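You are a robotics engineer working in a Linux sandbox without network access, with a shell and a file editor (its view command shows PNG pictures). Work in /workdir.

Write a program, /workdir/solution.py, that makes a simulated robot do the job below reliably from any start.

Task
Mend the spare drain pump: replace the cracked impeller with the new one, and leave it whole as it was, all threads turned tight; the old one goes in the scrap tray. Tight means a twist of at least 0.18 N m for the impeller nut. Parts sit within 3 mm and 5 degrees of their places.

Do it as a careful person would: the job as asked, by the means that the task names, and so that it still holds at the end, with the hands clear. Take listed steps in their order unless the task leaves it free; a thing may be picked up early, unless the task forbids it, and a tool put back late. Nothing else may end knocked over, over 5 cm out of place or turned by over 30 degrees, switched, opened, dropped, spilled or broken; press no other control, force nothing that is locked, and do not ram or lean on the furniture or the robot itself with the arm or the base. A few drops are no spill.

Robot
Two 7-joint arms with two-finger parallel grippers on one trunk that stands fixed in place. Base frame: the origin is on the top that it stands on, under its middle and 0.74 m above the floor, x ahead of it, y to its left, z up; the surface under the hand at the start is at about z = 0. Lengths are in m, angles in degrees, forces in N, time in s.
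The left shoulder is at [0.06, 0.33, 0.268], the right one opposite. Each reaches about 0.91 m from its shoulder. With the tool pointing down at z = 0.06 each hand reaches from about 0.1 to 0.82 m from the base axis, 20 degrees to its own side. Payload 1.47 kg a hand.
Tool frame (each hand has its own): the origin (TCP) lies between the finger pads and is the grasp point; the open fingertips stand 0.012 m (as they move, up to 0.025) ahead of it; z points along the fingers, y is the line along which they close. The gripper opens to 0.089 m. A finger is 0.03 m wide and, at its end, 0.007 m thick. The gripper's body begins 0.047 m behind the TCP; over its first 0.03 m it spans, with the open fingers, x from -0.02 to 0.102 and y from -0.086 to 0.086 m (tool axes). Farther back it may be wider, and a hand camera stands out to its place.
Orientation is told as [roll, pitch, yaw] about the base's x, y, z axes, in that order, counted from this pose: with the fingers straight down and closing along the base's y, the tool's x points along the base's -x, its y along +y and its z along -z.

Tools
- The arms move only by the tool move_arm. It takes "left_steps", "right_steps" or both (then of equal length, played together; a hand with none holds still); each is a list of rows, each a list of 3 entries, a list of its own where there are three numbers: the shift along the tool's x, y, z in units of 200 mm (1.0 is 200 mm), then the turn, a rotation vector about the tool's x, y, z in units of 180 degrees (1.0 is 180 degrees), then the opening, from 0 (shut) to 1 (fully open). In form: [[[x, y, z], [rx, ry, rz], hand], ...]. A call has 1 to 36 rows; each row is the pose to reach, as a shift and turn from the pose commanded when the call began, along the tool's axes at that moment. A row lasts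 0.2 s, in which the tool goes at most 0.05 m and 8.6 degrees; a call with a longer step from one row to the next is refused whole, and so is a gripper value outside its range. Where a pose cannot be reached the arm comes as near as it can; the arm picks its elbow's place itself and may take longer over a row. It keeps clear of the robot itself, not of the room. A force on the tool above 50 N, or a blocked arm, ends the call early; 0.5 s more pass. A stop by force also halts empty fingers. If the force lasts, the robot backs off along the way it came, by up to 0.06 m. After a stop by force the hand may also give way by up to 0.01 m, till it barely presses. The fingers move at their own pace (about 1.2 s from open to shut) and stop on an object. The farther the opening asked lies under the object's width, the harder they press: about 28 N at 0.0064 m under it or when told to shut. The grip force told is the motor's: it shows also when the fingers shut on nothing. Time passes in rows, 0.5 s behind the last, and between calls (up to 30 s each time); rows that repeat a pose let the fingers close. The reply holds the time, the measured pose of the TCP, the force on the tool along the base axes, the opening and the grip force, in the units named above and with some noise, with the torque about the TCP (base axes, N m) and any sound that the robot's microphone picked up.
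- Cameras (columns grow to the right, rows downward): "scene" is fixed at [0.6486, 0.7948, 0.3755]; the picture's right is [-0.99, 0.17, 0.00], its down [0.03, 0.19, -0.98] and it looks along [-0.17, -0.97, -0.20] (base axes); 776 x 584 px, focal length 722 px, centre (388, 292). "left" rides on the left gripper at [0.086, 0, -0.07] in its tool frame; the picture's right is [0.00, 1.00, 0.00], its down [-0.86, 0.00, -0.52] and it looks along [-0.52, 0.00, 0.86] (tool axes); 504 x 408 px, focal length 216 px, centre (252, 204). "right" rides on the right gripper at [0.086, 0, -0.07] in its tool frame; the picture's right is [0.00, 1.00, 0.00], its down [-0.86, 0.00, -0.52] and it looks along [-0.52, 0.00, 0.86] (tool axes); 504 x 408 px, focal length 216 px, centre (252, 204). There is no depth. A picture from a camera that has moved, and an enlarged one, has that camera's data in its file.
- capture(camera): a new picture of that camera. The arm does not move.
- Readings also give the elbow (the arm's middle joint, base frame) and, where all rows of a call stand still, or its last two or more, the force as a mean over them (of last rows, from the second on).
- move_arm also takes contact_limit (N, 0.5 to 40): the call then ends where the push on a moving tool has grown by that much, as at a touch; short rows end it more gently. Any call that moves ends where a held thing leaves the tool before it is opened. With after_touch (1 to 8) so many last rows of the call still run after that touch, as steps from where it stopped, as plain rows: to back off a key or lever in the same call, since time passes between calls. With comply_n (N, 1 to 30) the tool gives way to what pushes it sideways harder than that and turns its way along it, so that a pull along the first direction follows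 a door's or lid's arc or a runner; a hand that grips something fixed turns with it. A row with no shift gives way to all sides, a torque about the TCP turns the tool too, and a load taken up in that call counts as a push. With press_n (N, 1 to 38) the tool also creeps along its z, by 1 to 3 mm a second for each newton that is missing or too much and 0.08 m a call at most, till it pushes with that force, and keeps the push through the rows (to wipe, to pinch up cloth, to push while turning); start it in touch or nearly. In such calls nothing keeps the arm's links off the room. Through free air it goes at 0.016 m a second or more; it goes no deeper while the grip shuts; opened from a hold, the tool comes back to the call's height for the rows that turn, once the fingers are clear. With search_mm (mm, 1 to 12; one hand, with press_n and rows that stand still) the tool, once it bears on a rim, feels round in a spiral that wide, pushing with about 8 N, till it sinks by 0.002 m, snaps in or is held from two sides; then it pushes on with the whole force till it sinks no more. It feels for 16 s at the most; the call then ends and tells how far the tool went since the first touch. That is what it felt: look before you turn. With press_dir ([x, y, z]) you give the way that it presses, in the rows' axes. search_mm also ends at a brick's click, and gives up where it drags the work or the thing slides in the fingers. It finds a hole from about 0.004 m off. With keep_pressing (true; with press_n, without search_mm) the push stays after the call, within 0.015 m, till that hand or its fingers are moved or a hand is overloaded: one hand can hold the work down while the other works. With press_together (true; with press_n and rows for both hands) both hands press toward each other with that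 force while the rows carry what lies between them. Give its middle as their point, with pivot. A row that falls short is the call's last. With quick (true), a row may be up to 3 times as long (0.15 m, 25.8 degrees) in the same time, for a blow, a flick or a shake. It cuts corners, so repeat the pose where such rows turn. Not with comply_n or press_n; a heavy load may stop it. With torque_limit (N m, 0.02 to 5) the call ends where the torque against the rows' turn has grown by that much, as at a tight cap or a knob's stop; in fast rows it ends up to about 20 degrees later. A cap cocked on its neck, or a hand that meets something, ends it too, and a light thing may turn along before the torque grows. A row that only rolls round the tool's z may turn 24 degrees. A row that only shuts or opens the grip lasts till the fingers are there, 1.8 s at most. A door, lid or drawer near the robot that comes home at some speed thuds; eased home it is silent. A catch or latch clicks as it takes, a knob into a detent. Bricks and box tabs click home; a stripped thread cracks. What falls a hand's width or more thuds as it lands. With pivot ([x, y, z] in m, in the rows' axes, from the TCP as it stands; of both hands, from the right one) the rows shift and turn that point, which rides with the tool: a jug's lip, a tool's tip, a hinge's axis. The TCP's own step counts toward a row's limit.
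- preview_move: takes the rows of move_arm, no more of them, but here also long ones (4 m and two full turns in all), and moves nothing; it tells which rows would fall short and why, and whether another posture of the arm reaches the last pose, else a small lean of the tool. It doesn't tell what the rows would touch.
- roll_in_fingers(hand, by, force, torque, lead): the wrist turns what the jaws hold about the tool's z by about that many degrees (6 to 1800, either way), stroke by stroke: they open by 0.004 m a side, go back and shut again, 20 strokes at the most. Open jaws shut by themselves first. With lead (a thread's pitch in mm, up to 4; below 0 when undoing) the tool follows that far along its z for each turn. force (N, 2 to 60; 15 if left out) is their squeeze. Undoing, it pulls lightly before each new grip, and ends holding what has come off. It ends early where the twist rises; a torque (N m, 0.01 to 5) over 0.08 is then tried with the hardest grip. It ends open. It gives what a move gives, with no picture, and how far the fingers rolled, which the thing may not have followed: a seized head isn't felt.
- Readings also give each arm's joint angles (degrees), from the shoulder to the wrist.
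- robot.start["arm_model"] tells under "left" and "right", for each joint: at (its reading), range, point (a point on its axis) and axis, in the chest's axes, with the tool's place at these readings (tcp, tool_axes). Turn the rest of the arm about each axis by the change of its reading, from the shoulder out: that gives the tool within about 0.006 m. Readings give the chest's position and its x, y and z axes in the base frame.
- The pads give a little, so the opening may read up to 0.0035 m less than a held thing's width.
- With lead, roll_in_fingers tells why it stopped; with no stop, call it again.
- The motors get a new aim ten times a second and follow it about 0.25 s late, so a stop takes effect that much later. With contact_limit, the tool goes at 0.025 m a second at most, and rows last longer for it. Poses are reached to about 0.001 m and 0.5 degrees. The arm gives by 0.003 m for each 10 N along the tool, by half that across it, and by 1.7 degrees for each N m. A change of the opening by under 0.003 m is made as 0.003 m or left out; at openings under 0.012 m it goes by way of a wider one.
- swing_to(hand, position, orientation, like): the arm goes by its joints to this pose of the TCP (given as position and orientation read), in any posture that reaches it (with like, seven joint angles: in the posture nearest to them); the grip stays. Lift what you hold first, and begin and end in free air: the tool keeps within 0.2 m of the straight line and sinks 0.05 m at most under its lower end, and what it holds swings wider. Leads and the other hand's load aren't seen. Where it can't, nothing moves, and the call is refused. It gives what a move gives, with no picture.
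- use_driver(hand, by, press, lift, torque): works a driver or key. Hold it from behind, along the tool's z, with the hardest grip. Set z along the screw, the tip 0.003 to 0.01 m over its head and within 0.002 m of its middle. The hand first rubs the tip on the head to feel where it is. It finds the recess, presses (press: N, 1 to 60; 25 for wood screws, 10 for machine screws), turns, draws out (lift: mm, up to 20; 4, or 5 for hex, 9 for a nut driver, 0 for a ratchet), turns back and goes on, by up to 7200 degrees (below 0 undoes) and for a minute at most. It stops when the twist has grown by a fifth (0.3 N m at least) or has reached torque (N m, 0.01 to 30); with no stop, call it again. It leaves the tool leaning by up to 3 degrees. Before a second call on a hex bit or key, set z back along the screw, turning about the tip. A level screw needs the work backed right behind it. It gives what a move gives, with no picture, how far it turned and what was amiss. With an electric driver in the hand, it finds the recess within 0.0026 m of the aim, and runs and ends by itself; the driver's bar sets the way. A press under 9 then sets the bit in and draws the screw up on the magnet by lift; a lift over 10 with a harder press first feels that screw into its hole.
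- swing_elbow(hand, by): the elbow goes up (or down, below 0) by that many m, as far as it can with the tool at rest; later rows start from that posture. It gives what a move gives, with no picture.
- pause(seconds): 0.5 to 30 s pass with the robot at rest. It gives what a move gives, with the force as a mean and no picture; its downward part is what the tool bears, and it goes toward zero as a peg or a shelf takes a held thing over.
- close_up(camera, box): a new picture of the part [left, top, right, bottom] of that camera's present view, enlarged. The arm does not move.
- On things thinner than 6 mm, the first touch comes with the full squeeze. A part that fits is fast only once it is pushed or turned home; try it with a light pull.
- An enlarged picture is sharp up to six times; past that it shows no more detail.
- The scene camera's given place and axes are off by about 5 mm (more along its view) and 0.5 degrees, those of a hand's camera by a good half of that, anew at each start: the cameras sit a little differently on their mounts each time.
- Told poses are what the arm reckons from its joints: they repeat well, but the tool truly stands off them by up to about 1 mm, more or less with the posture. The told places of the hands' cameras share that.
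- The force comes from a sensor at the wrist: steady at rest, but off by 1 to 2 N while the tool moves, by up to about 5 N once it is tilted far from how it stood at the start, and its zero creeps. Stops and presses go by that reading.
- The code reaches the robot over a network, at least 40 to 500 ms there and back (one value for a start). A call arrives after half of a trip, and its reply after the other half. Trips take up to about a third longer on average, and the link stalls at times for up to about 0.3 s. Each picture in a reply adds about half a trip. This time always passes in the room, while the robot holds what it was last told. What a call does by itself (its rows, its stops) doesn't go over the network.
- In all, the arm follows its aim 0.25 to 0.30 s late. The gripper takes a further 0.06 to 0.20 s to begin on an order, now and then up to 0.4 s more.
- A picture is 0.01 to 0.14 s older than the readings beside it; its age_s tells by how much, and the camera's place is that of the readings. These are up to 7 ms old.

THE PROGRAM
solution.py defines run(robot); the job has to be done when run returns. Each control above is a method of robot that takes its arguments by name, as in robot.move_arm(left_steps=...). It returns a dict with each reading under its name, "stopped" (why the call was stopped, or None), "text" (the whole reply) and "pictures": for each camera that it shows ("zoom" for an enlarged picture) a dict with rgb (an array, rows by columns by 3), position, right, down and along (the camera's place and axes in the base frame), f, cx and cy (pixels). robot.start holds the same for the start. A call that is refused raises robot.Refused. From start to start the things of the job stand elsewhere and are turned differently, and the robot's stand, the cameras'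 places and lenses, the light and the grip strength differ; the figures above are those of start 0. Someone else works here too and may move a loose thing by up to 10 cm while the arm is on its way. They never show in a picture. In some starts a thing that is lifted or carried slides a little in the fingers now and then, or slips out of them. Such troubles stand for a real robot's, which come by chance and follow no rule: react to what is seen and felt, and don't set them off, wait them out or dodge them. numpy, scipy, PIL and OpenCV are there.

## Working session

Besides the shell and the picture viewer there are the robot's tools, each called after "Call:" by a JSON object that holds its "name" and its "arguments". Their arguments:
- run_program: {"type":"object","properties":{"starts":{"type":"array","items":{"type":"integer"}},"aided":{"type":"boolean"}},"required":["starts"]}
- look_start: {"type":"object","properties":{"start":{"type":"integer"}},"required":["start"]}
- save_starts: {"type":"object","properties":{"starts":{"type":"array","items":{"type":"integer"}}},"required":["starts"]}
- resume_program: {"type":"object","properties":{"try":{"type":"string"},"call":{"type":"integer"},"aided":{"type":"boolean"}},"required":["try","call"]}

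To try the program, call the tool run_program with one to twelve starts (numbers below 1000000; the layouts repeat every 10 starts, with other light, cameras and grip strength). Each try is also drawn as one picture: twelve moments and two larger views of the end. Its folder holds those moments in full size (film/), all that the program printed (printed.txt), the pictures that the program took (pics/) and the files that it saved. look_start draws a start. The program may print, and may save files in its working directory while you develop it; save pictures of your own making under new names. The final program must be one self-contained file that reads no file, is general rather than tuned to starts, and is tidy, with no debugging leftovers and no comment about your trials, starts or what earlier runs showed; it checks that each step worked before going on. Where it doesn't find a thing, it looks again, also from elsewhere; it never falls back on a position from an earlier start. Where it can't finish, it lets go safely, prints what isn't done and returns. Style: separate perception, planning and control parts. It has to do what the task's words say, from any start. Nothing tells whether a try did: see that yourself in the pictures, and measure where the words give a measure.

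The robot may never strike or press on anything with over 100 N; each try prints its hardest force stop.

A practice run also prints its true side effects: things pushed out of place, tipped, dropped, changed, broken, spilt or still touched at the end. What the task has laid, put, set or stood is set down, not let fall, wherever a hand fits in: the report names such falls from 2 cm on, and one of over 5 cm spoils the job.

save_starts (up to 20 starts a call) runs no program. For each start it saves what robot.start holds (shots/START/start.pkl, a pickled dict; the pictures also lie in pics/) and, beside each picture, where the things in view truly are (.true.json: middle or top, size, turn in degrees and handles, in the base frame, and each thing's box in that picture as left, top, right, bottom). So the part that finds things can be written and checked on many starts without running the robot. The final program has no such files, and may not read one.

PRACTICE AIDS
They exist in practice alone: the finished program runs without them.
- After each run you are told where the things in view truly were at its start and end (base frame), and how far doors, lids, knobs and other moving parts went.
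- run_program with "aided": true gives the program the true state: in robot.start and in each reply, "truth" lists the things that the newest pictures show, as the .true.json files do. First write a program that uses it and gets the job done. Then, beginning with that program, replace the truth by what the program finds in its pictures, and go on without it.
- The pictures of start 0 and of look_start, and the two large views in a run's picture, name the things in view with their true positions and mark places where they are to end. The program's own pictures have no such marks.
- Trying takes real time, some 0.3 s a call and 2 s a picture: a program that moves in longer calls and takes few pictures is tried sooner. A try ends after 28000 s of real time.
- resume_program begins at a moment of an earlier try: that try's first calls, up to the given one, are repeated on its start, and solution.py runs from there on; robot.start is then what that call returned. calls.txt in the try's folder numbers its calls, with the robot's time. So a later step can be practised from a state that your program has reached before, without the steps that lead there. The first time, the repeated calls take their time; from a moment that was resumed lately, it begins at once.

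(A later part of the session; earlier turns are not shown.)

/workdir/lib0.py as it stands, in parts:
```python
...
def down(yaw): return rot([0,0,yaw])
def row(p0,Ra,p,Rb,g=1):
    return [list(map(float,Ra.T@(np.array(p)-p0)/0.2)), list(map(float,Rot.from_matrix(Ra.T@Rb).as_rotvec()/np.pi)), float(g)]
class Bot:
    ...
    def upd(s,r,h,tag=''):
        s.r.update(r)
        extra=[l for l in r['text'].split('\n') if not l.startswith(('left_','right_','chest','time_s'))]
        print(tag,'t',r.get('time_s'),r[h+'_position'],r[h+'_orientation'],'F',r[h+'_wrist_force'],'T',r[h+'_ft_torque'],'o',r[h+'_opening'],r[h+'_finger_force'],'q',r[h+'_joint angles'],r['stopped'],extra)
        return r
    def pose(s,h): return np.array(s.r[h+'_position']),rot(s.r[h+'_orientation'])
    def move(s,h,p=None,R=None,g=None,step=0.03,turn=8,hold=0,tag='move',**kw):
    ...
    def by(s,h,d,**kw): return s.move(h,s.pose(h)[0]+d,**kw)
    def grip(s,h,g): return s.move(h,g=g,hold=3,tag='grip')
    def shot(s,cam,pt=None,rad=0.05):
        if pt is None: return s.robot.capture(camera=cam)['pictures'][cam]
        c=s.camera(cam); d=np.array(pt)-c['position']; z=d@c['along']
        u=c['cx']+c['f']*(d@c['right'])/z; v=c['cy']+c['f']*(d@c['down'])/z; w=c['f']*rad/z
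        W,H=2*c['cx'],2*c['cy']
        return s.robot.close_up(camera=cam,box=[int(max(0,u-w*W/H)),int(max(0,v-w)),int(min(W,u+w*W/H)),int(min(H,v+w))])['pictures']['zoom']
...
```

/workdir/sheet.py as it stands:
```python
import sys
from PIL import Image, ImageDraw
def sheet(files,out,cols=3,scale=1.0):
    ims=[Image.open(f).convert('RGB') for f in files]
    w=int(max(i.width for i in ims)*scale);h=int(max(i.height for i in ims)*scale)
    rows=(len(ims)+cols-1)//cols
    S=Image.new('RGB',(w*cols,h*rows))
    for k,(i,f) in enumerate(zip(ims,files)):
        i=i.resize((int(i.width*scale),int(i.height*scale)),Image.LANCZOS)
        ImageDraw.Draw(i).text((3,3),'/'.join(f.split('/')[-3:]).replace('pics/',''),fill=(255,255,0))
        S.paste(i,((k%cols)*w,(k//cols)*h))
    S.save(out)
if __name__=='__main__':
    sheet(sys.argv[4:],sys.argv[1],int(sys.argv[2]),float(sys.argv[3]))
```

Call:
{"name": "resume_program", "arguments": {"try": "006_start5", "call": 12, "aided": true}}

```text
start 5: the program ran to its end; ended at 31 s after 15 calls; force stops 0; side effects: none; picture: runs/007_start5/film.png
truly, at the start (base frame, m): new impeller middle [0.0, -0.17, 0.012], turned 152.0 degrees; inlet plate middle [0.126, 0.08, 0.155], turned -90.0 degrees; pump strainer middle [0.13, 0.08, 0.168], turned -90.0 degrees; scrap tray inside top [0.191, -0.151, 0.004], turned -102.0 degrees; drain pump leaflet middle [0.424, -0.006, 0.133], turned -83.0 degrees
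truly, at the end (base frame, m): new impeller middle [0.0, -0.17, 0.012], turned 152.0 degrees; inlet plate middle [0.126, 0.08, 0.155], turned -90.0 degrees; impeller nut middle [0.13, 0.08, 0.157], turned -90.0 degrees; pump strainer middle [0.28, 0.31, 0.024], turned -90.0 degrees; scrap tray inside top [0.191, -0.151, 0.004], turned -102.0 degrees; scrap tray middle [0.191, -0.151, 0.014], turned -102.0 degrees; drain pump leaflet middle [0.424, -0.006, 0.133], turned -83.0 degrees
move t 15.8 [0.1302, 0.0805, 0.2556] [0.1, 0.1, 134.9] F [0.0, 0.0, -1.3] T [-0.01, -0.01, 0.0] o 0.0397 27.2 q [32.6, -53.1, 30.3, 147.8, 24.1, 81.9, 3.2] None ["left joints allow a turn about the tool's z of: [270.0, -220.0]"]
move t 18.5 [0.2803, 0.3099, 0.2551] [0.1, 0.1, 134.9] F [0.0, 0.1, -1.3] T [-0.02, 0.0, 0.01] o 0.0397 27.1 q [17.7, -54.5, -8.9, 153.4, -7.3, 80.8, -31.4] None ["left joints allow a turn about the tool's z of: [230.0, -240.0]"]
move t 20.5 [0.2794, 0.3086, 0.0687] [0.1, 0.0, 134.9] F [-0.2, -0.2, -1.6] T [0.03, -0.02, 0.0] o 0.0397 26.6 q [15.0, -36.3, -13.9, 177.2, -12.9, 39.0, -31.2] None ["left joints allow a turn about the tool's z of: [180.0, -230.0]"]
move t 22.1 [0.2803, 0.3097, 0.0553] [0.0, 0.1, 134.9] F [0.1, -0.3, 0.1] T [0.03, -0.04, -0.01] o 0.0397 26.8 q [14.7, -32.0, -14.4, 177.9, -13.5, 34.0, -31.4] stopped in row 1 (left hand): the force on the tool changed by as much as was asked; the commanded pose now lies on the row's line, as far along as the tool got ["left joints allow a turn about the tool's z of: [180.0, -220.0]", "stopped in row 1 (left hand): the force on the tool changed by as much as was asked; the commanded pose now lies on the row's line, as far along as the tool got"]
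grip t 24.1 [0.2803, 0.3097, 0.0552] [0.0, 0.1, 134.9] F [0.1, -0.1, -0.1] T [0.0, 0.02, 0.0] o 0.0716 0.0 q [14.7, -32.0, -14.4, 177.9, -13.5, 34.0, -31.4] None ["left joints allow a turn about the tool's z of: [180.0, -220.0]"]
move t 26.2 [0.2794, 0.3113, 0.2606] [0.0, 0.1, 134.9] F [0.1, 0.0, -0.2] T [0.0, 0.01, 0.0] o 0.0716 0.0 q [16.9, -54.8, -8.4, 152.7, -6.9, 81.8, -32.1] None ["left joints allow a turn about the tool's z of: [230.0, -240.0]"]
move t 28.9 [0.1304, 0.0793, 0.24] [-0.1, 0.1, 179.8] F [0.0, 0.1, 0.1] T [-0.01, 0.0, 0.01] o 0.0716 0.0 q [19.5, -60.3, 39.4, 148.8, 33.5, 85.7, 38.6] None ["left joints allow a turn about the tool's z of: [320.0, -170.0]"]
move t 30.5 [0.1309, 0.0802, 0.1858] [-0.1, -0.1, -179.8] F [0.1, -0.2, 0.0] T [0.03, 0.02, 0.02] o 0.0716 0.0 q [21.1, -59.7, 45.1, 156.2, 38.8, 77.6, 38.4] None ["left joints allow a turn about the tool's z of: [320.0, -170.0]"]
```

```bash
cd /workdir; d=$(ls -d runs/* | tail -1); ls $d/pics/*.png; cat $d/calls.txt | tail -18; python3 sheet.py pics/s.png 3 0.9 $(ls $d/pics/*.png | grep -v 000_ | tail -6)
```

```text
runs/007_start5/pics/024_left.png
runs/007_start5/pics/027_left.png
runs/007_start5/pics/028_zoom.png
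runs/007_start5/pics/029_scene.png
runs/007_start5/pics/030_zoom.png
runs/007_start5/pics/032_left.png
runs/007_start5/pics/033_zoom.png
10 12.1 s move_arm
11 13.4 s move_arm
12 14.8 s move_arm
13 15.8 s move_arm
14 18.5 s move_arm
15 20.5 s move_arm
16 22.1 s move_arm
17 24.1 s move_arm
18 26.2 s move_arm
19 26.2 s capture
20 28.9 s move_arm
21 29.0 s capture
22 29.1 s close_up
23 29.3 s capture
24 29.4 s close_up
25 30.5 s move_arm
26 30.6 s capture
27 30.7 s close_up
```

View /workdir/pics/s.png

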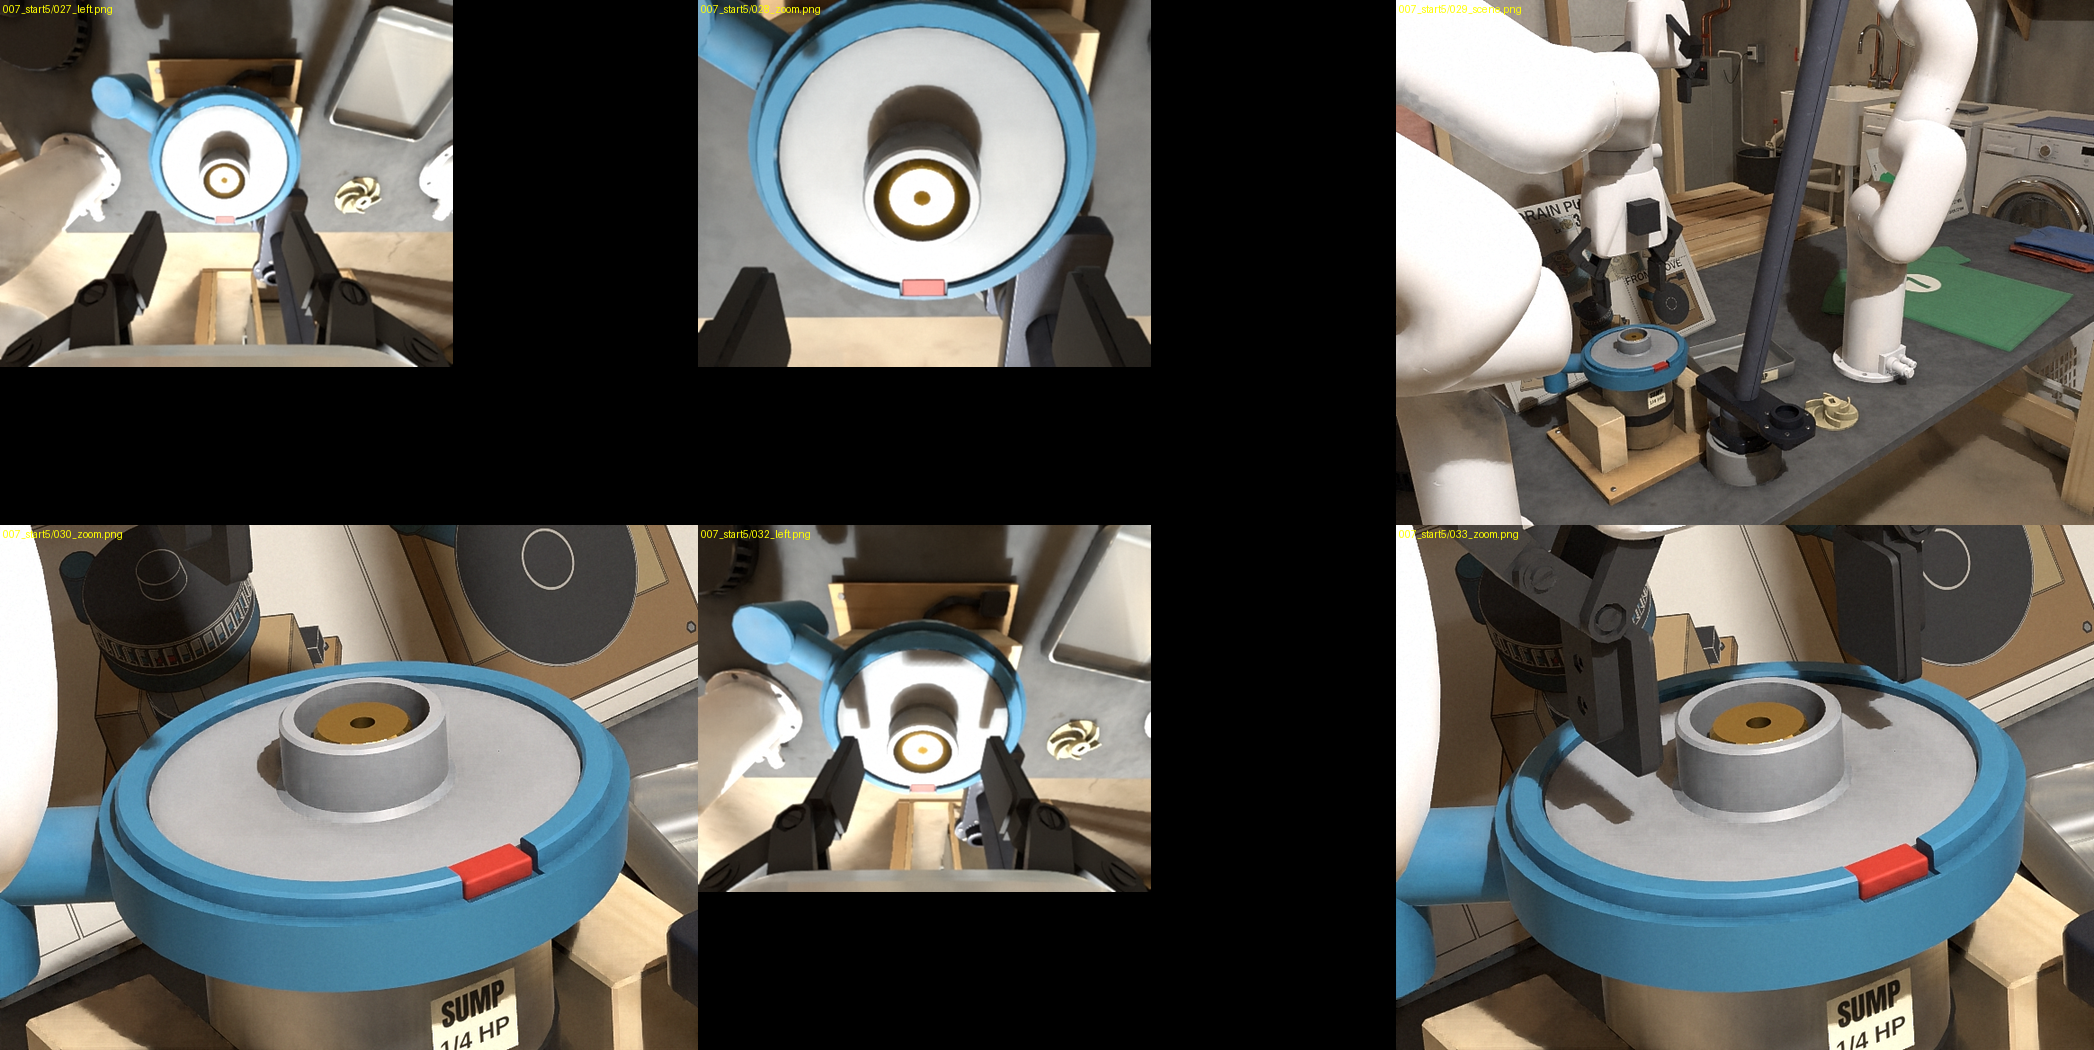

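```bash
cd /workdir; cat > exp.py <<'E'
def run(robot):
    b=Bot(robot);h='left';b.g[h]=0.8
    c=np.array([0.13,0.08,0])
    b.move(h,c+[0,0,0.182],down(180),g=0.62,hold=2)
    b.move(h,c+[0,0,0.16],contact_limit=4)
    b.by(h,[0,0,0.004])
    b.grip(h,0)
    b.shot(h)
    b.by(h,[0,0,0.004],contact_limit=30,hold=2)
    b.by(h,[0,0,0.01],contact_limit=30,hold=2)
    b.by(h,[0,0,0.06])
    b.shot('scene',c+[0,0,0.19],0.08)
    b.move(h,[0.3,0.31,0.26])
    b.move(h,[0.46,0.32,0.24])
    b.move(h,[0.46,0.32,0.05])
    b.move(h,[0.46,0.32,0.02],contact_limit=5)
    b.grip(h,0.8)
    b.move(h,[0.46,0.32,0.12])
    b.shot(h,[0.46,0.32,0.0],0.075)
    b.move(h,[0.3,0.31,0.26])
    b.move(h,c+[0,0,0.22],down(180))
    b.shot(h,c+[0,0,0.15],0.075)
    b.shot('scene',c+[0,0,0.15],0.04)
    b.move(h,c+[0,0,0.2],g=0.45)
    b.move(h,c+[0,0,0.16],contact_limit=4)
    b.shot('scene',c+[0,0,0.15],0.04)
E
cat lib0.py exp.py > solution.py
```

```text
(no output)
```

Call:
{"name": "resume_program", "arguments": {"try": "007_start5", "call": 25, "aided": true}}

```text
start 5: the program ran to its end; ended at 62 s after 24 calls; force stops 0; side effects: pm impeller old is still touched; picture: runs/008_start5/film.png
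truly, at the start (base frame, m): new impeller middle [0.0, -0.17, 0.012], turned 152.0 degrees; inlet plate middle [0.126, 0.08, 0.155], turned -90.0 degrees; pump strainer middle [0.13, 0.08, 0.168], turned -90.0 degrees; scrap tray inside top [0.191, -0.151, 0.004], turned -102.0 degrees; drain pump leaflet middle [0.424, -0.006, 0.133], turned -83.0 degrees
truly, at the end (base frame, m): new impeller middle [0.0, -0.17, 0.012], turned 152.0 degrees; inlet plate middle [0.456, 0.32, 0.013], turned -90.0 degrees; impeller nut middle [0.13, 0.08, 0.157], turned -90.0 degrees; pump strainer middle [0.28, 0.31, 0.024], turned -90.0 degrees; cracked impeller middle [0.13, 0.08, 0.137], turned -90.0 degrees; scrap tray inside top [0.191, -0.151, 0.004], turned -102.0 degrees; scrap tray middle [0.191, -0.151, 0.014], turned -102.0 degrees; drain pump leaflet middle [0.424, -0.006, 0.133], turned -83.0 degrees
nts allow a turn about the tool's z of: [180.0, -180.0]"]
move t 46.9 [0.4595, 0.3197, 0.0492] [0.2, 0.1, 179.7] F [0.3, -0.1, -0.7] T [0.01, 0.04, 0.02] o 0.044 26.8 q [2.4, 6.3, -1.0, 143.6, 0.6, 29.9, 0.7] None ["left joints allow a turn about the tool's z of: [180.0, -180.0]"]
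move t 48.6 [0.4596, 0.3199, 0.0313] [0.2, 0.2, 179.7] F [-0.3, 0.2, 0.7] T [-0.03, -0.05, 0.01] o 0.044 26.9 q [2.4, 9.3, -0.9, 143.9, 0.7, 26.6, 0.6] stopped in row 1 (left hand): the force on the tool changed by as much as was asked; the commanded pose now lies on the row's line, as far along as the tool got ["left joints allow a turn about the tool's z of: [180.0, -180.0]", "stopped in row 1 (left hand): the force on the tool changed by as much as was asked; the commanded pose now lies on the row's line, as far along as the tool got"]
grip t 50.7 [0.4597, 0.3199, 0.0313] [0.2, 0.2, 179.7] F [0.1, -0.1, 0.0] T [0.0, 0.01, 0.01] o 0.0713 0.1 q [2.4, 9.3, -0.9, 143.9, 0.7, 26.6, 0.6] None ["left joints allow a turn about the tool's z of: [180.0, -180.0]"]
move t 51.9 [0.4597, 0.3203, 0.1206] [0.2, 0.3, 179.7] F [0.0, 0.1, 0.1] T [-0.02, 0.0, 0.01] o 0.0713 0.2 q [2.4, -4.0, -1.0, 140.9, 0.1, 42.8, 1.0] None ["left joints allow a turn about the tool's z of: [170.0, -170.0]"]
move t 54.4 [0.3006, 0.3096, 0.2595] [0.2, 0.3, 179.7] F [0.2, -0.1, 0.1] T [0.01, 0.03, 0.01] o 0.0713 0.0 q [3.5, -49.0, 0.9, 150.8, 0.9, 77.9, 3.6] None ["left joints allow a turn about the tool's z of: [270.0, -260.0]"]
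move t 57.2 [0.1303, 0.0799, 0.221] [0.2, 0.0, -179.8] F [0.1, 0.0, 0.2] T [-0.01, 0.01, 0.01] o 0.0713 0.2 q [22.8, -59.0, 39.7, 152.0, 33.7, 81.5, 40.6] None ["left joints allow a turn about the tool's z of: [320.0, -170.0]"]
move t 58.9 [0.1303, 0.0802, 0.2004] [0.2, 0.0, -179.7] F [0.2, -0.1, 0.1] T [0.01, 0.02, 0.01] o 0.04 0.0 q [23.4, -58.6, 41.8, 154.9, 35.7, 78.2, 40.4] None ["left joints allow a turn about the tool's z of: [320.0, -170.0]"]
move t 61.4 [0.1302, 0.0797, 0.1632] [0.1, -0.1, -179.8] F [0.1, -0.1, 1.2] T [0.04, -0.01, 0.01] o 0.04 0.6 q [23.6, -57.0, 46.8, 159.2, 40.1, 72.2, 39.6] stopped in row 2 (left hand): the force on the tool changed by as much as was asked; the commanded pose now lies on the row's line, as far along as the tool got ["left joints allow a turn about the tool's z of: [310.0, -160.0]", "stopped in row 2 (left hand): the force on the tool changed by as much as was asked; the commanded pose now lies on the row's line, as far along as the tool got"]
```

```bash
cd /workdir; cat > last.sh <<'E'
#!/bin/bash
# last.sh N cols scale : sheet of the last N pictures of the newest run
d=$(ls -d runs/* | tail -1); python3 sheet.py pics/s.png ${2:-3} ${3:-0.8} $(ls $d/pics/*.png | grep -v 000_ | tail -$1); echo $d; tail -2 $d/calls.txt
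E
chmod +x last.sh; ./last.sh 7 4 0.7
```

```text
runs/008_start5
48 61.4 s move_arm
49 61.5 s close_up
```

View /workdir/pics/s.png

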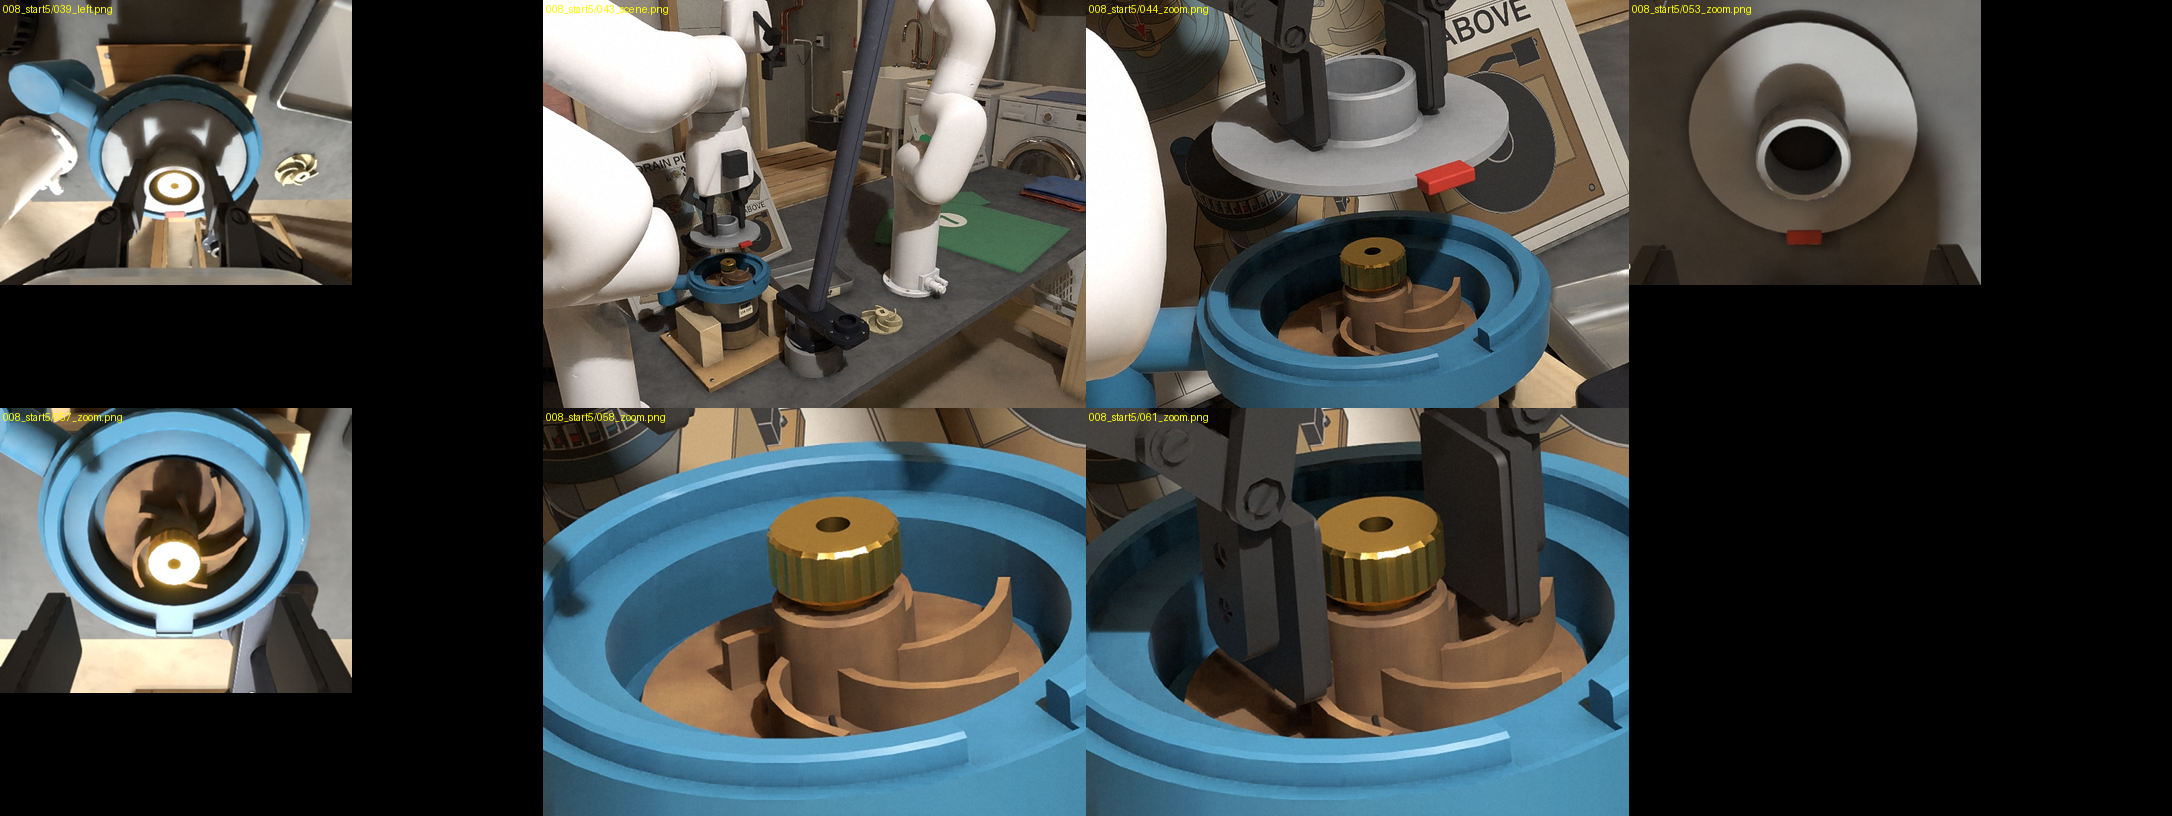

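```bash
cd /workdir; head -8 runs/008_start5/printed.txt | cut -c1-200; python3 - <<'E'
s=open('lib0.py').read()
s=s.replace("""if not l.startswith(('left_','right_','chest','time_s'))]""","""if not l.startswith(('left_','right_','chest','time_s','stopped in')) and 'joints allow' not in l]""")
s=s.replace("r['stopped'],extra)","(r['stopped'] or '')[:90],extra or '')")
open('lib0.py','w').write(s)
E
cat > exp.py <<'E'
def run(robot):
    b=Bot(robot);h='left';b.g[h]=0.45
    c=np.array([0.13,0.08,0])
    b.move(h,c+[0,0,0.1765],down(180),hold=2)
    b.grip(h,0)
    b.shot(h,c+[0,0,0.16],0.03)
    print([t for t in b.r['truth'] if 'nut' in t['name'] or 'crack' in t['name']])
    for i in range(4):
        r=b.upd(robot.roll_in_fingers(hand=h,by=-360,force=30,lead=-1.0,torque=0.6),h,'roll')
        b.shot('scene',c+[0,0,0.16],0.03)
        r=robot.capture(camera=h)
        print([t for t in r['truth'] if 'nut' in t['name'] or 'crack' in t['name']])
E
cat lib0.py exp.py > solution.py
```

```text
move t 31.7 [0.1292, 0.0797, 0.1824] [0.3, 0.4, 179.7] F [0.1, 0.0, 0.1] T [0.01, 0.02, 0.01] o 0.0549 0.1 q [21.9, -60.2, 45.5, 157.0, 39.4, 76.8, 38.2] None ["left joints allow a turn about the tool
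move t 33.2 [0.1296, 0.0802, 0.1693] [0.2, 0.3, 179.7] F [0.2, 0.0, 0.8] T [0.05, 0.05, 0.0] o 0.0549 0.4 q [21.6, -59.8, 47.6, 158.4, 41.3, 75.0, 37.6] stopped in row 1 (left hand): the force on the 
move t 34.1 [0.1296, 0.0805, 0.1734] [0.4, 0.4, 179.7] F [0.1, 0.0, -0.2] T [0.0, 0.02, 0.0] o 0.0549 0.1 q [21.7, -60.3, 46.9, 158.1, 40.8, 75.6, 37.7] None ["left joints allow a turn about the tool'
grip t 36.1 [0.1297, 0.0802, 0.1737] [0.2, 0.1, 179.7] F [0.1, 0.2, 0.0] T [-0.03, 0.02, 0.01] o 0.044 26.9 q [21.5, -59.9, 46.8, 157.9, 40.7, 75.7, 37.6] None ["left joints allow a turn about the too
move t 37.5 [0.1297, 0.0803, 0.1773] [0.2, 0.1, 179.7] F [0.2, -0.1, -0.8] T [0.01, 0.03, 0.0] o 0.044 27.3 q [21.4, -60.0, 46.4, 157.5, 40.2, 76.3, 37.7] None ["left joints allow a turn about the too
move t 38.9 [0.1298, 0.0803, 0.1877] [0.2, 0.1, 179.7] F [0.1, -0.3, -0.7] T [0.04, 0.02, 0.0] o 0.044 27.0 q [21.3, -60.3, 44.9, 156.2, 38.9, 78.0, 37.9] None ["left joints allow a turn about the too
move t 40.0 [0.1301, 0.0808, 0.2473] [0.2, 0.1, 179.7] F [0.1, -0.2, -0.9] T [0.03, 0.01, 0.01] o 0.044 27.6 q [20.1, -60.4, 38.2, 148.2, 32.6, 86.4, 38.8] None ["left joints allow a turn about the to
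move t 43.0 [0.2995, 0.3103, 0.2599] [0.2, 0.1, 179.7] F [0.0, -0.2, -0.8] T [0.02, 0.0, 0.01] o 0.044 27.8 q [3.6, -49.2, 0.7, 150.8, 0.7, 78.3, 3.6] None ["left joints allow a turn about the tool's 
```

Call:
{"name": "resume_program", "arguments": {"try": "008_start5", "call": 47, "aided": true}}

```text
start 5: the program ran to its end; ended at 214 s after 16 calls; force stops 0; side effects: none; picture: runs/009_start5/film.png
truly, at the start (base frame, m): new impeller middle [0.0, -0.17, 0.012], turned 152.0 degrees; inlet plate middle [0.126, 0.08, 0.155], turned -90.0 degrees; pump strainer middle [0.13, 0.08, 0.168], turned -90.0 degrees; scrap tray inside top [0.191, -0.151, 0.004], turned -102.0 degrees; drain pump leaflet middle [0.424, -0.006, 0.133], turned -83.0 degrees
truly, at the end (base frame, m): new impeller middle [0.0, -0.17, 0.012], turned 152.0 degrees; inlet plate middle [0.456, 0.32, 0.013], turned -90.0 degrees; impeller nut middle [0.13, 0.08, 0.161], turned -104.0 degrees; pump strainer middle [0.28, 0.31, 0.024], turned -90.0 degrees; cracked impeller middle [0.13, 0.08, 0.137], turned -90.0 degrees; scrap tray inside top [0.191, -0.151, 0.004], turned -102.0 degrees; scrap tray middle [0.191, -0.151, 0.014], turned -102.0 degrees; drain pump leaflet middle [0.424, -0.006, 0.133], turned -83.0 degrees
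 0.1] T [0.02, -0.01, 0.01] o 0.04 0.1 q [23.9, -57.0, 44.4, 157.6, 37.8, 74.4, 39.7]  
grip t 62.2 [0.1306, 0.0799, 0.1768] [0.0, -0.4, 179.8] F [-0.5, -0.9, 0.9] T [-0.22, -0.03, 0.04] o 0.026 28.1 q [23.9, -57.0, 44.4, 157.5, 37.9, 74.4, 39.7]  
[{'name': 'impeller nut', 'centre': [0.13, 0.08, 0.157], 'size': [0.026, 0.026, 0.015], 'yaw': -90.0, 'tilt': 0, 'foot_top_z': [0.149, 0.164]}, {'name': 'cracked impeller', 'centre': [0.13, 0.08, 0.137], 'size': [0.08, 0.08, 0.024], 'yaw': -90.0, 'tilt': 0, 'foot_top_z': [0.125, 0.149]}]
roll t 99.3 [0.1296, 0.0796, 0.1775] [-0.4, -0.4, -179.7] F [0.1, -0.2, -0.1] T [0.02, 0.01, 0.01] o 0.0391 0.1 q [32.7, -50.8, 37.9, 158.1, 30.7, 69.7, 47.2]  ['fingers rolled: -360.0', 'strokes: 4']
[{'name': 'impeller nut', 'centre': [0.13, 0.08, 0.158], 'size': [0.026, 0.026, 0.015], 'yaw': -105.0, 'tilt': 0, 'foot_top_z': [0.15, 0.165]}, {'name': 'cracked impeller', 'centre': [0.13, 0.08, 0.137], 'size': [0.08, 0.08, 0.024], 'yaw': -90.0, 'tilt': 0, 'foot_top_z': [0.125, 0.149]}]
roll t 137.3 [0.1304, 0.0797, 0.1787] [-0.7, -0.3, -179.5] F [0.1, -0.1, 0.0] T [0.01, 0.01, 0.01] o 0.0384 0.0 q [34.7, -49.4, 36.1, 157.9, 28.6, 68.9, 49.0]  ['fingers rolled: -360.0', 'strokes: 4']
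[{'name': 'impeller nut', 'centre': [0.13, 0.08, 0.159], 'size': [0.026, 0.026, 0.015], 'yaw': -104.0, 'tilt': 0, 'foot_top_z': [0.151, 0.166]}, {'name': 'cracked impeller', 'centre': [0.13, 0.08, 0.137], 'size': [0.08, 0.08, 0.024], 'yaw': -90.0, 'tilt': 0, 'foot_top_z': [0.125, 0.149]}]
roll t 175.8 [0.131, 0.0793, 0.1795] [-1.4, -0.4, -179.2] F [0.2, -0.2, -0.2] T [0.01, 0.03, 0.02] o 0.0384 0.1 q [33.9, -48.9, 36.6, 157.2, 28.3, 69.4, 49.3]  ['fingers rolled: -360.0', 'strokes: 4']
[{'name': 'impeller nut', 'centre': [0.13, 0.08, 0.16], 'size': [0.026, 0.026, 0.015], 'yaw': -104.0, 'tilt': 0, 'foot_top_z': [0.152, 0.167]}, {'name': 'cracked impeller', 'centre': [0.13, 0.08, 0.137], 'size': [0.08, 0.08, 0.024], 'yaw': -90.0, 'tilt': 0, 'foot_top_z': [0.125, 0.149]}]
roll t 214.0 [0.1297, 0.0792, 0.1808] [-1.8, -0.2, -178.8] F [0.3, 0.1, 0.0] T [-0.02, 0.04, 0.02] o 0.0384 0.1 q [33.4, -49.0, 37.3, 156.7, 28.3, 70.1, 49.9]  ['fingers rolled: -360.0', 'strokes: 4']
[{'name': 'impeller nut', 'centre': [0.13, 0.08, 0.161], 'size': [0.026, 0.026, 0.015], 'yaw': -104.0, 'tilt': 0, 'foot_top_z': [0.153, 0.168]}, {'name': 'cracked impeller', 'centre': [0.13, 0.08, 0.137], 'size': [0.08, 0.08, 0.024], 'yaw': -90.0, 'tilt': 0, 'foot_top_z': [0.125, 0.149]}]
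```

```bash
cd /workdir; cat > exp.py <<'E'
def tr(robot,h,*names):
    r=robot.capture(camera=h)
    print([(t['name'],t['centre'],t['yaw'],t['tilt']) for t in r['truth'] if any(n in t['name'] for n in names) and 'centre' in t])
def run(robot):
    b=Bot(robot);h='left';b.g[h]=0.43
    c=np.array([0.13,0.08,0])
    b.move(h,c+[0,0,0.1805],down(180),hold=2)
    r=b.upd(robot.roll_in_fingers(hand=h,by=-1800,force=30,lead=-1.0,torque=0.6),h,'roll')
    tr(robot,h,'nut','crack')
    b.shot('scene',c+[0,0,0.16],0.03)
    b.g[h]=0 if r[h+'_opening']<0.03 else 0.43
    b.by(h,[0,0,0.03],contact_limit=8)
    b.shot('scene',c+[0,0,0.16],0.03)
    b.shot(h,b.pose(h)[0]-[0,0,0.012],0.025)
E
cat lib0.py exp.py > solution.py; tail -3 runs/009_start5/calls.txt
```

```text
61 214.0 s roll_in_fingers
62 214.1 s close_up
63 214.2 s capture
```

Call:
{"name": "resume_program", "arguments": {"try": "009_start5", "call": 63, "aided": true}}

```text
start 5: the program ran to its end; ended at 286 s after 8 calls; force stops 0; side effects: none; picture: runs/010_start5/film.png
truly, at the start (base frame, m): new impeller middle [0.0, -0.17, 0.012], turned 152.0 degrees; inlet plate middle [0.126, 0.08, 0.155], turned -90.0 degrees; pump strainer middle [0.13, 0.08, 0.168], turned -90.0 degrees; scrap tray inside top [0.191, -0.151, 0.004], turned -102.0 degrees; drain pump leaflet middle [0.424, -0.006, 0.133], turned -83.0 degrees
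truly, at the end (base frame, m): new impeller middle [0.0, -0.17, 0.012], turned 152.0 degrees; inlet plate middle [0.456, 0.32, 0.013], turned -90.0 degrees; impeller nut middle [0.13, 0.08, 0.163], turned 45.0 degrees; pump strainer middle [0.28, 0.31, 0.024], turned -90.0 degrees; cracked impeller middle [0.13, 0.08, 0.137], turned -90.0 degrees; scrap tray inside top [0.191, -0.151, 0.004], turned -102.0 degrees; scrap tray middle [0.191, -0.151, 0.014], turned -102.0 degrees; drain pump leaflet middle [0.424, -0.006, 0.133], turned -83.0 degrees
move t 215.5 [0.1298, 0.0796, 0.1807] [-0.2, -0.1, -180.0] F [0.3, 0.1, 0.0] T [-0.01, 0.03, 0.01] o 0.0384 0.0 q [34.6, -50.4, 36.2, 158.0, 29.1, 69.2, 48.4]  
roll t 283.6 [0.1301, 0.0802, 0.183] [-0.4, 0.2, -29.8] F [0.2, 0.1, 0.1] T [-0.03, 0.03, 0.01] o 0.0384 0.1 q [1.3, -80.8, 53.8, 153.9, 53.6, 96.8, 172.5]  ['fingers rolled: -870.0', 'strokes: 6']
[('impeller nut', [0.13, 0.08, 0.163], 45.0, 0), ('cracked impeller', [0.13, 0.08, 0.137], -90.0, 0)]
move t 285.8 [0.1298, 0.0805, 0.2135] [-0.4, 0.1, -29.8] F [0.3, 0.2, 0.1] T [-0.04, 0.03, 0.0] o 0.0384 0.0 q [-2.9, -82.6, 49.5, 149.8, 50.9, 102.5, 170.4]
```

```bash
cd /workdir; ./last.sh 3 3 0.8
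```

```text
runs/010_start5
70 285.9 s close_up
71 286.0 s close_up
```

View /workdir/pics/s.png

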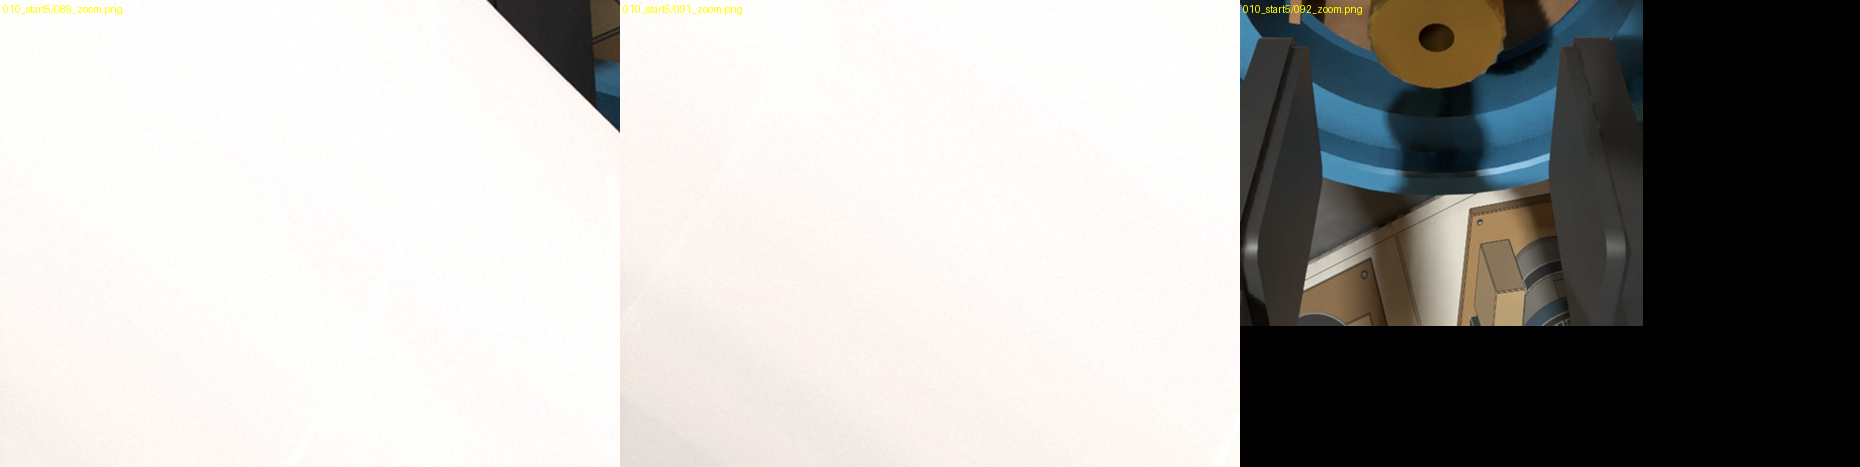

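```bash
cd /workdir; ls -ld --time-style=full-iso runs/*; ls -l --time-style=full-iso runs/010_start5 runs/010_start5/pics | head -30
cat > exp.py <<'E'
import time
def tr(robot,h,*names):
    r=robot.capture(camera=h)
    print([(t['name'],t['centre'],t['yaw'],t['tilt']) for t in r['truth'] if any(n in t['name'] for n in names) and 'centre' in t])
def spin(b,h,deg,**kw):
    n=int(np.ceil(abs(deg)/23.9))
    rows=[[[0,0,0],[0,0,deg*k/n/180],b.g[h]] for k in range(1,n+1)]
    t=time.time()
    r=b.upd(b.robot.move_arm(**{h+'_steps':rows},**kw),h,'spin%d'%deg)
    print('   real',round(time.time()-t,1))
def run(robot):
    b=Bot(robot);h='left';b.g[h]=0.40
    c=np.array([0.13,0.08,0])
    spin(b,h,-60)
    b.move(h,c+[0,0,0.183],down(30),hold=1)
    for i in range(6):
        t=time.time()
        b.move(h,g=0,tag='shut')
        print('   real',round(time.time()-t,1))
        b.by(h,[0,0,0.0015],hold=1)
        spin(b,h,-240)
        b.by(h,[0,0,0.0015],hold=1)
        if b.r['left_wrist_force'][2]>-2: break
        b.move(h,g=0.38,tag='open')
        spin(b,h,240)
        b.move(h,c+[0,0,0.183+(i+1)*0.00067],down(30),hold=1)
    tr(robot,h,'nut','crack')
    b.by(h,[0,0,0.03],contact_limit=8)
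    b.shot(h,b.pose(h)[0]-[0,0,0.018],0.025)
E
cat lib0.py exp.py > solution.py
```

```text
drwxr-xr-x 4 agent agent 4096 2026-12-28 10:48:42.182751056 +0000 runs/002_start1
drwxr-xr-x 4 agent agent 4096 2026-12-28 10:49:54.550754109 +0000 runs/003_start1
drwxr-xr-x 4 agent agent 4096 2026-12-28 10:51:13.442757436 +0000 runs/004_start3
drwxr-xr-x 3 agent agent 4096 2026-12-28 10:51:37.722758460 +0000 runs/005_start15
drwxr-xr-x 4 agent agent 4096 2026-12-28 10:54:09.186764849 +0000 runs/006_start5
drwxr-xr-x 4 agent agent 4096 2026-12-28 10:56:20.426770384 +0000 runs/007_start5
drwxr-xr-x 4 agent agent 4096 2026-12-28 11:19:05.998827982 +0000 runs/008_start5
drwxr-xr-x 4 agent agent 4096 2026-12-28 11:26:51.086847599 +0000 runs/009_start5
drwxr-xr-x 4 agent agent 4096 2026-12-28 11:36:58.846873233 +0000 runs/010_start5
runs/010_start5:
total 1208
-rw-r--r-- 1 agent agent    1370 1970-01-01 00:00:00.000000000 +0000 calls.txt
drwxr-xr-x 2 agent agent    4096 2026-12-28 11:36:58.830873232 +0000 film
-rw-r--r-- 1 agent agent 1214837 1970-01-01 00:00:00.000000000 +0000 film.png
drwxr-xr-x 2 agent agent    4096 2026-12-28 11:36:27.005398629 +0000 pics
-rw-r--r-- 1 agent agent     621 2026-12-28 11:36:25.402871822 +0000 printed.txt
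-rw-r--r-- 1 agent agent    3203 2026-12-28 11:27:21.916159991 +0000 solution.py

runs/010_start5/pics:
total 2568
-rw-r--r-- 1 agent agent    201 1970-01-01 00:00:00.000000000 +0000 083_left.json
-rw-r--r-- 1 agent agent 279021 1970-01-01 00:00:00.000000000 +0000 083_left.png
-rw-r--r-- 1 agent agent    200 1970-01-01 00:00:00.000000000 +0000 087_left.json
-rw-r--r-- 1 agent agent 289994 1970-01-01 00:00:00.000000000 +0000 087_left.png
-rw-r--r-- 1 agent agent    198 1970-01-01 00:00:00.000000000 +0000 088_scene.json
-rw-r--r-- 1 agent agent 682667 1970-01-01 00:00:00.000000000 +0000 088_scene.png
-rw-r--r-- 1 agent agent    201 1970-01-01 00:00:00.000000000 +0000 089_zoom.json
-rw-r--r-- 1 agent agent 542750 1970-01-01 00:00:00.000000000 +0000 089_zoom.png
-rw-r--r-- 1 agent agent    201 1970-01-01 00:00:00.000000000 +0000 091_zoom.json
-rw-r--r-- 1 agent agent 552210 1970-01-01 00:00:00.000000000 +0000 091_zoom.png
-rw-r--r-- 1 agent agent    197 1970-01-01 00:00:00.000000000 +0000 092_zoom.json
-rw-r--r-- 1 agent agent 247134 1970-01-01 00:00:00.000000000 +0000 092_zoom.png
```

Call:
{"name": "resume_program", "arguments": {"try": "010_start5", "call": 65, "aided": true}}

```text
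start 5: the program ran to its end; ended at 292 s after 9 calls; force stops 0; side effects: pm nut is still touched; picture: runs/011_start5/film.png
truly, at the start (base frame, m): new impeller middle [0.0, -0.17, 0.012], turned 152.0 degrees; inlet plate middle [0.126, 0.08, 0.155], turned -90.0 degrees; pump strainer middle [0.13, 0.08, 0.168], turned -90.0 degrees; scrap tray inside top [0.191, -0.151, 0.004], turned -102.0 degrees; drain pump leaflet middle [0.424, -0.006, 0.133], turned -83.0 degrees
truly, at the end (base frame, m): new impeller middle [0.0, -0.17, 0.012], turned 152.0 degrees; inlet plate middle [0.456, 0.32, 0.013], turned -90.0 degrees; impeller nut middle [0.131, 0.082, 0.195], turned 46.0 degrees; pump strainer middle [0.28, 0.31, 0.024], turned -90.0 degrees; cracked impeller middle [0.13, 0.08, 0.137], turned -90.0 degrees; scrap tray inside top [0.191, -0.151, 0.004], turned -102.0 degrees; scrap tray middle [0.191, -0.151, 0.014], turned -102.0 degrees; drain pump leaflet middle [0.424, -0.006, 0.133], turned -83.0 degrees
spin-60 t 285.2 [0.1302, 0.0806, 0.1834] [-0.4, 0.4, -7.5] F [0.0, 0.1, 0.2] T [-0.01, -0.01, 0.01] o 0.0353 0.1 q [-28.0, -115.6, 47.3, 149.8, 65.3, 133.4, 175.1]  ['left hand out of reach, approached as far as the arm can: row 2 (row 2: joint 2, 7 at its end (1 is at the shoulder); short by 0.001 m and 18.0 degrees)']
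   real 3.1
move t 286.1 [0.1309, 0.0814, 0.1846] [-0.4, 0.4, -7.0] F [0.0, 0.1, 0.0] T [-0.02, -0.01, 0.01] o 0.0357 0.0 q [-28.2, -115.4, 47.1, 149.8, 65.0, 133.3, 175.3]  ['left hand out of reach, approached as far as the arm can: row 1 (row 1: joint 2, 7 at its end (1 is at the shoulder); short by 0.001 m and 7.0 degrees)']
shut t 287.3 [0.1305, 0.0805, 0.1847] [-0.5, 0.4, -7.1] F [-0.5, -2.6, 0.2] T [-0.09, 0.02, 0.0] o 0.0257 28.6 q [-28.2, -115.4, 47.1, 149.7, 65.2, 133.4, 175.4]  
   real 3.1
move t 288.4 [0.1308, 0.0804, 0.1855] [-0.5, 0.5, -7.1] F [-1.3, -2.6, -0.7] T [-0.08, 0.02, 0.01] o 0.0257 28.2 q [-28.3, -115.2, 47.0, 149.6, 65.0, 133.3, 175.3]  
spin-240 t 289.2 [0.1309, 0.0804, 0.1864] [-0.4, 1.0, -6.1] F [-1.6, -3.0, -0.8] T [-0.1, 0.03, 0.01] o 0.0257 28.1 q [-29.6, -115.6, 46.5, 149.2, 65.0, 134.5, 175.4]  ['left hand out of reach, approached as far as the arm can: row 1 (row 1: joint 2, 7 at its end (1 is at the shoulder); short by 0.001 m and 21.0 degrees)']
   real 2.6
move t 290.3 [0.1317, 0.0815, 0.1876] [-0.3, 0.9, -6.1] F [-0.2, 0.2, -0.4] T [-0.02, -0.03, 0.0] o 0.0257 28.1 q [-29.8, -115.2, 46.3, 149.0, 64.5, 134.3, 175.1]  
[('impeller nut', [0.131, 0.082, 0.166], 46.0, 1), ('cracked impeller', [0.13, 0.08, 0.137], -90.0, 0)]
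move t 292.2 [0.1322, 0.0819, 0.2175] [-0.2, 0.9, -6.1] F [0.0, 0.4, -0.6] T [-0.06, -0.01, 0.01] o 0.0257 28.2 q [-31.9, -109.8, 42.4, 145.1, 59.6, 133.4, 173.7]
```

```bash
cd /workdir; cat runs/011*/printed.txt | cut -c1-220
```

```text
spin-60 t 285.2 [0.1302, 0.0806, 0.1834] [-0.4, 0.4, -7.5] F [0.0, 0.1, 0.2] T [-0.01, -0.01, 0.01] o 0.0353 0.1 q [-28.0, -115.6, 47.3, 149.8, 65.3, 133.4, 175.1]  ['left hand out of reach, approached as far as the arm 
   real 3.1
move t 286.1 [0.1309, 0.0814, 0.1846] [-0.4, 0.4, -7.0] F [0.0, 0.1, 0.0] T [-0.02, -0.01, 0.01] o 0.0357 0.0 q [-28.2, -115.4, 47.1, 149.8, 65.0, 133.3, 175.3]  ['left hand out of reach, approached as far as the arm can
shut t 287.3 [0.1305, 0.0805, 0.1847] [-0.5, 0.4, -7.1] F [-0.5, -2.6, 0.2] T [-0.09, 0.02, 0.0] o 0.0257 28.6 q [-28.2, -115.4, 47.1, 149.7, 65.2, 133.4, 175.4]  
   real 3.1
move t 288.4 [0.1308, 0.0804, 0.1855] [-0.5, 0.5, -7.1] F [-1.3, -2.6, -0.7] T [-0.08, 0.02, 0.01] o 0.0257 28.2 q [-28.3, -115.2, 47.0, 149.6, 65.0, 133.3, 175.3]  
spin-240 t 289.2 [0.1309, 0.0804, 0.1864] [-0.4, 1.0, -6.1] F [-1.6, -3.0, -0.8] T [-0.1, 0.03, 0.01] o 0.0257 28.1 q [-29.6, -115.6, 46.5, 149.2, 65.0, 134.5, 175.4]  ['left hand out of reach, approached as far as the a
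   real 2.6
move t 290.3 [0.1317, 0.0815, 0.1876] [-0.3, 0.9, -6.1] F [-0.2, 0.2, -0.4] T [-0.02, -0.03, 0.0] o 0.0257 28.1 q [-29.8, -115.2, 46.3, 149.0, 64.5, 134.3, 175.1]  
[('impeller nut', [0.131, 0.082, 0.166], 46.0, 1), ('cracked impeller', [0.13, 0.08, 0.137], -90.0, 0)]
move t 292.2 [0.1322, 0.0819, 0.2175] [-0.2, 0.9, -6.1] F [0.0, 0.4, -0.6] T [-0.06, -0.01, 0.01] o 0.0257 28.2 q [-31.9, -109.8, 42.4, 145.1, 59.6, 133.4, 173.7]  
```

```bash
cd /workdir; cat > exp.py <<'E'
import time,re
def run(robot):
    print('clock',time.time()%10000)
    b=Bot(robot)
    b.move('right',[0.3,-0.55,0.42],down(-45),step=0.045)
    b.move('right',[0.06,-0.80,0.42],down(-90),step=0.045)
    b.move('left',[0.22,-0.05,0.3],down(90),step=0.045)
    b.shot('left'); b.shot('scene')
    h='left'
    p0,Ra=b.pose(h)
    pts=[(0.05,-0.121),(0.001,-0.127),(0.046,-0.228),(0.003,-0.203),(0,-0.17)] if b.r['pictures']['scene']['position'][1]>0.03 else [(0.012,-0.179),(0.071,-0.195),(0.08,-0.2),(0.002,-0.141),(0.06,-0.24)]
    for c in pts:
        for yaw in range(-90,271,30):
            Rb=down(yaw); Rm=down((yaw+90)/2)
            rows=[row(p0,Ra,p0,Rm),row(p0,Ra,p0,Rb),row(p0,Ra,[c[0],c[1],0.25],Rb),row(p0,Ra,[c[0],c[1],0.038],Rb,0.5)]
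            for r in rows: r[2]=0.5
            t=robot.preview_move(left_steps=rows)['text']
            print(c,yaw,t.replace('left hand would fall short: ','').replace('the arm would meet','meets').replace('no clear posture reaches the last pose from here','NONE').replace('another posture of the arm reaches the last pose','OTHER').replace(' degrees about the base axes','').replace('it does with the tool turned by','lean').replace(' (1 is at the shoulder)',''))
    print('clock',time.time()%10000)
E
cat lib0.py exp.py > solution.py
```

```text
(no output)
```

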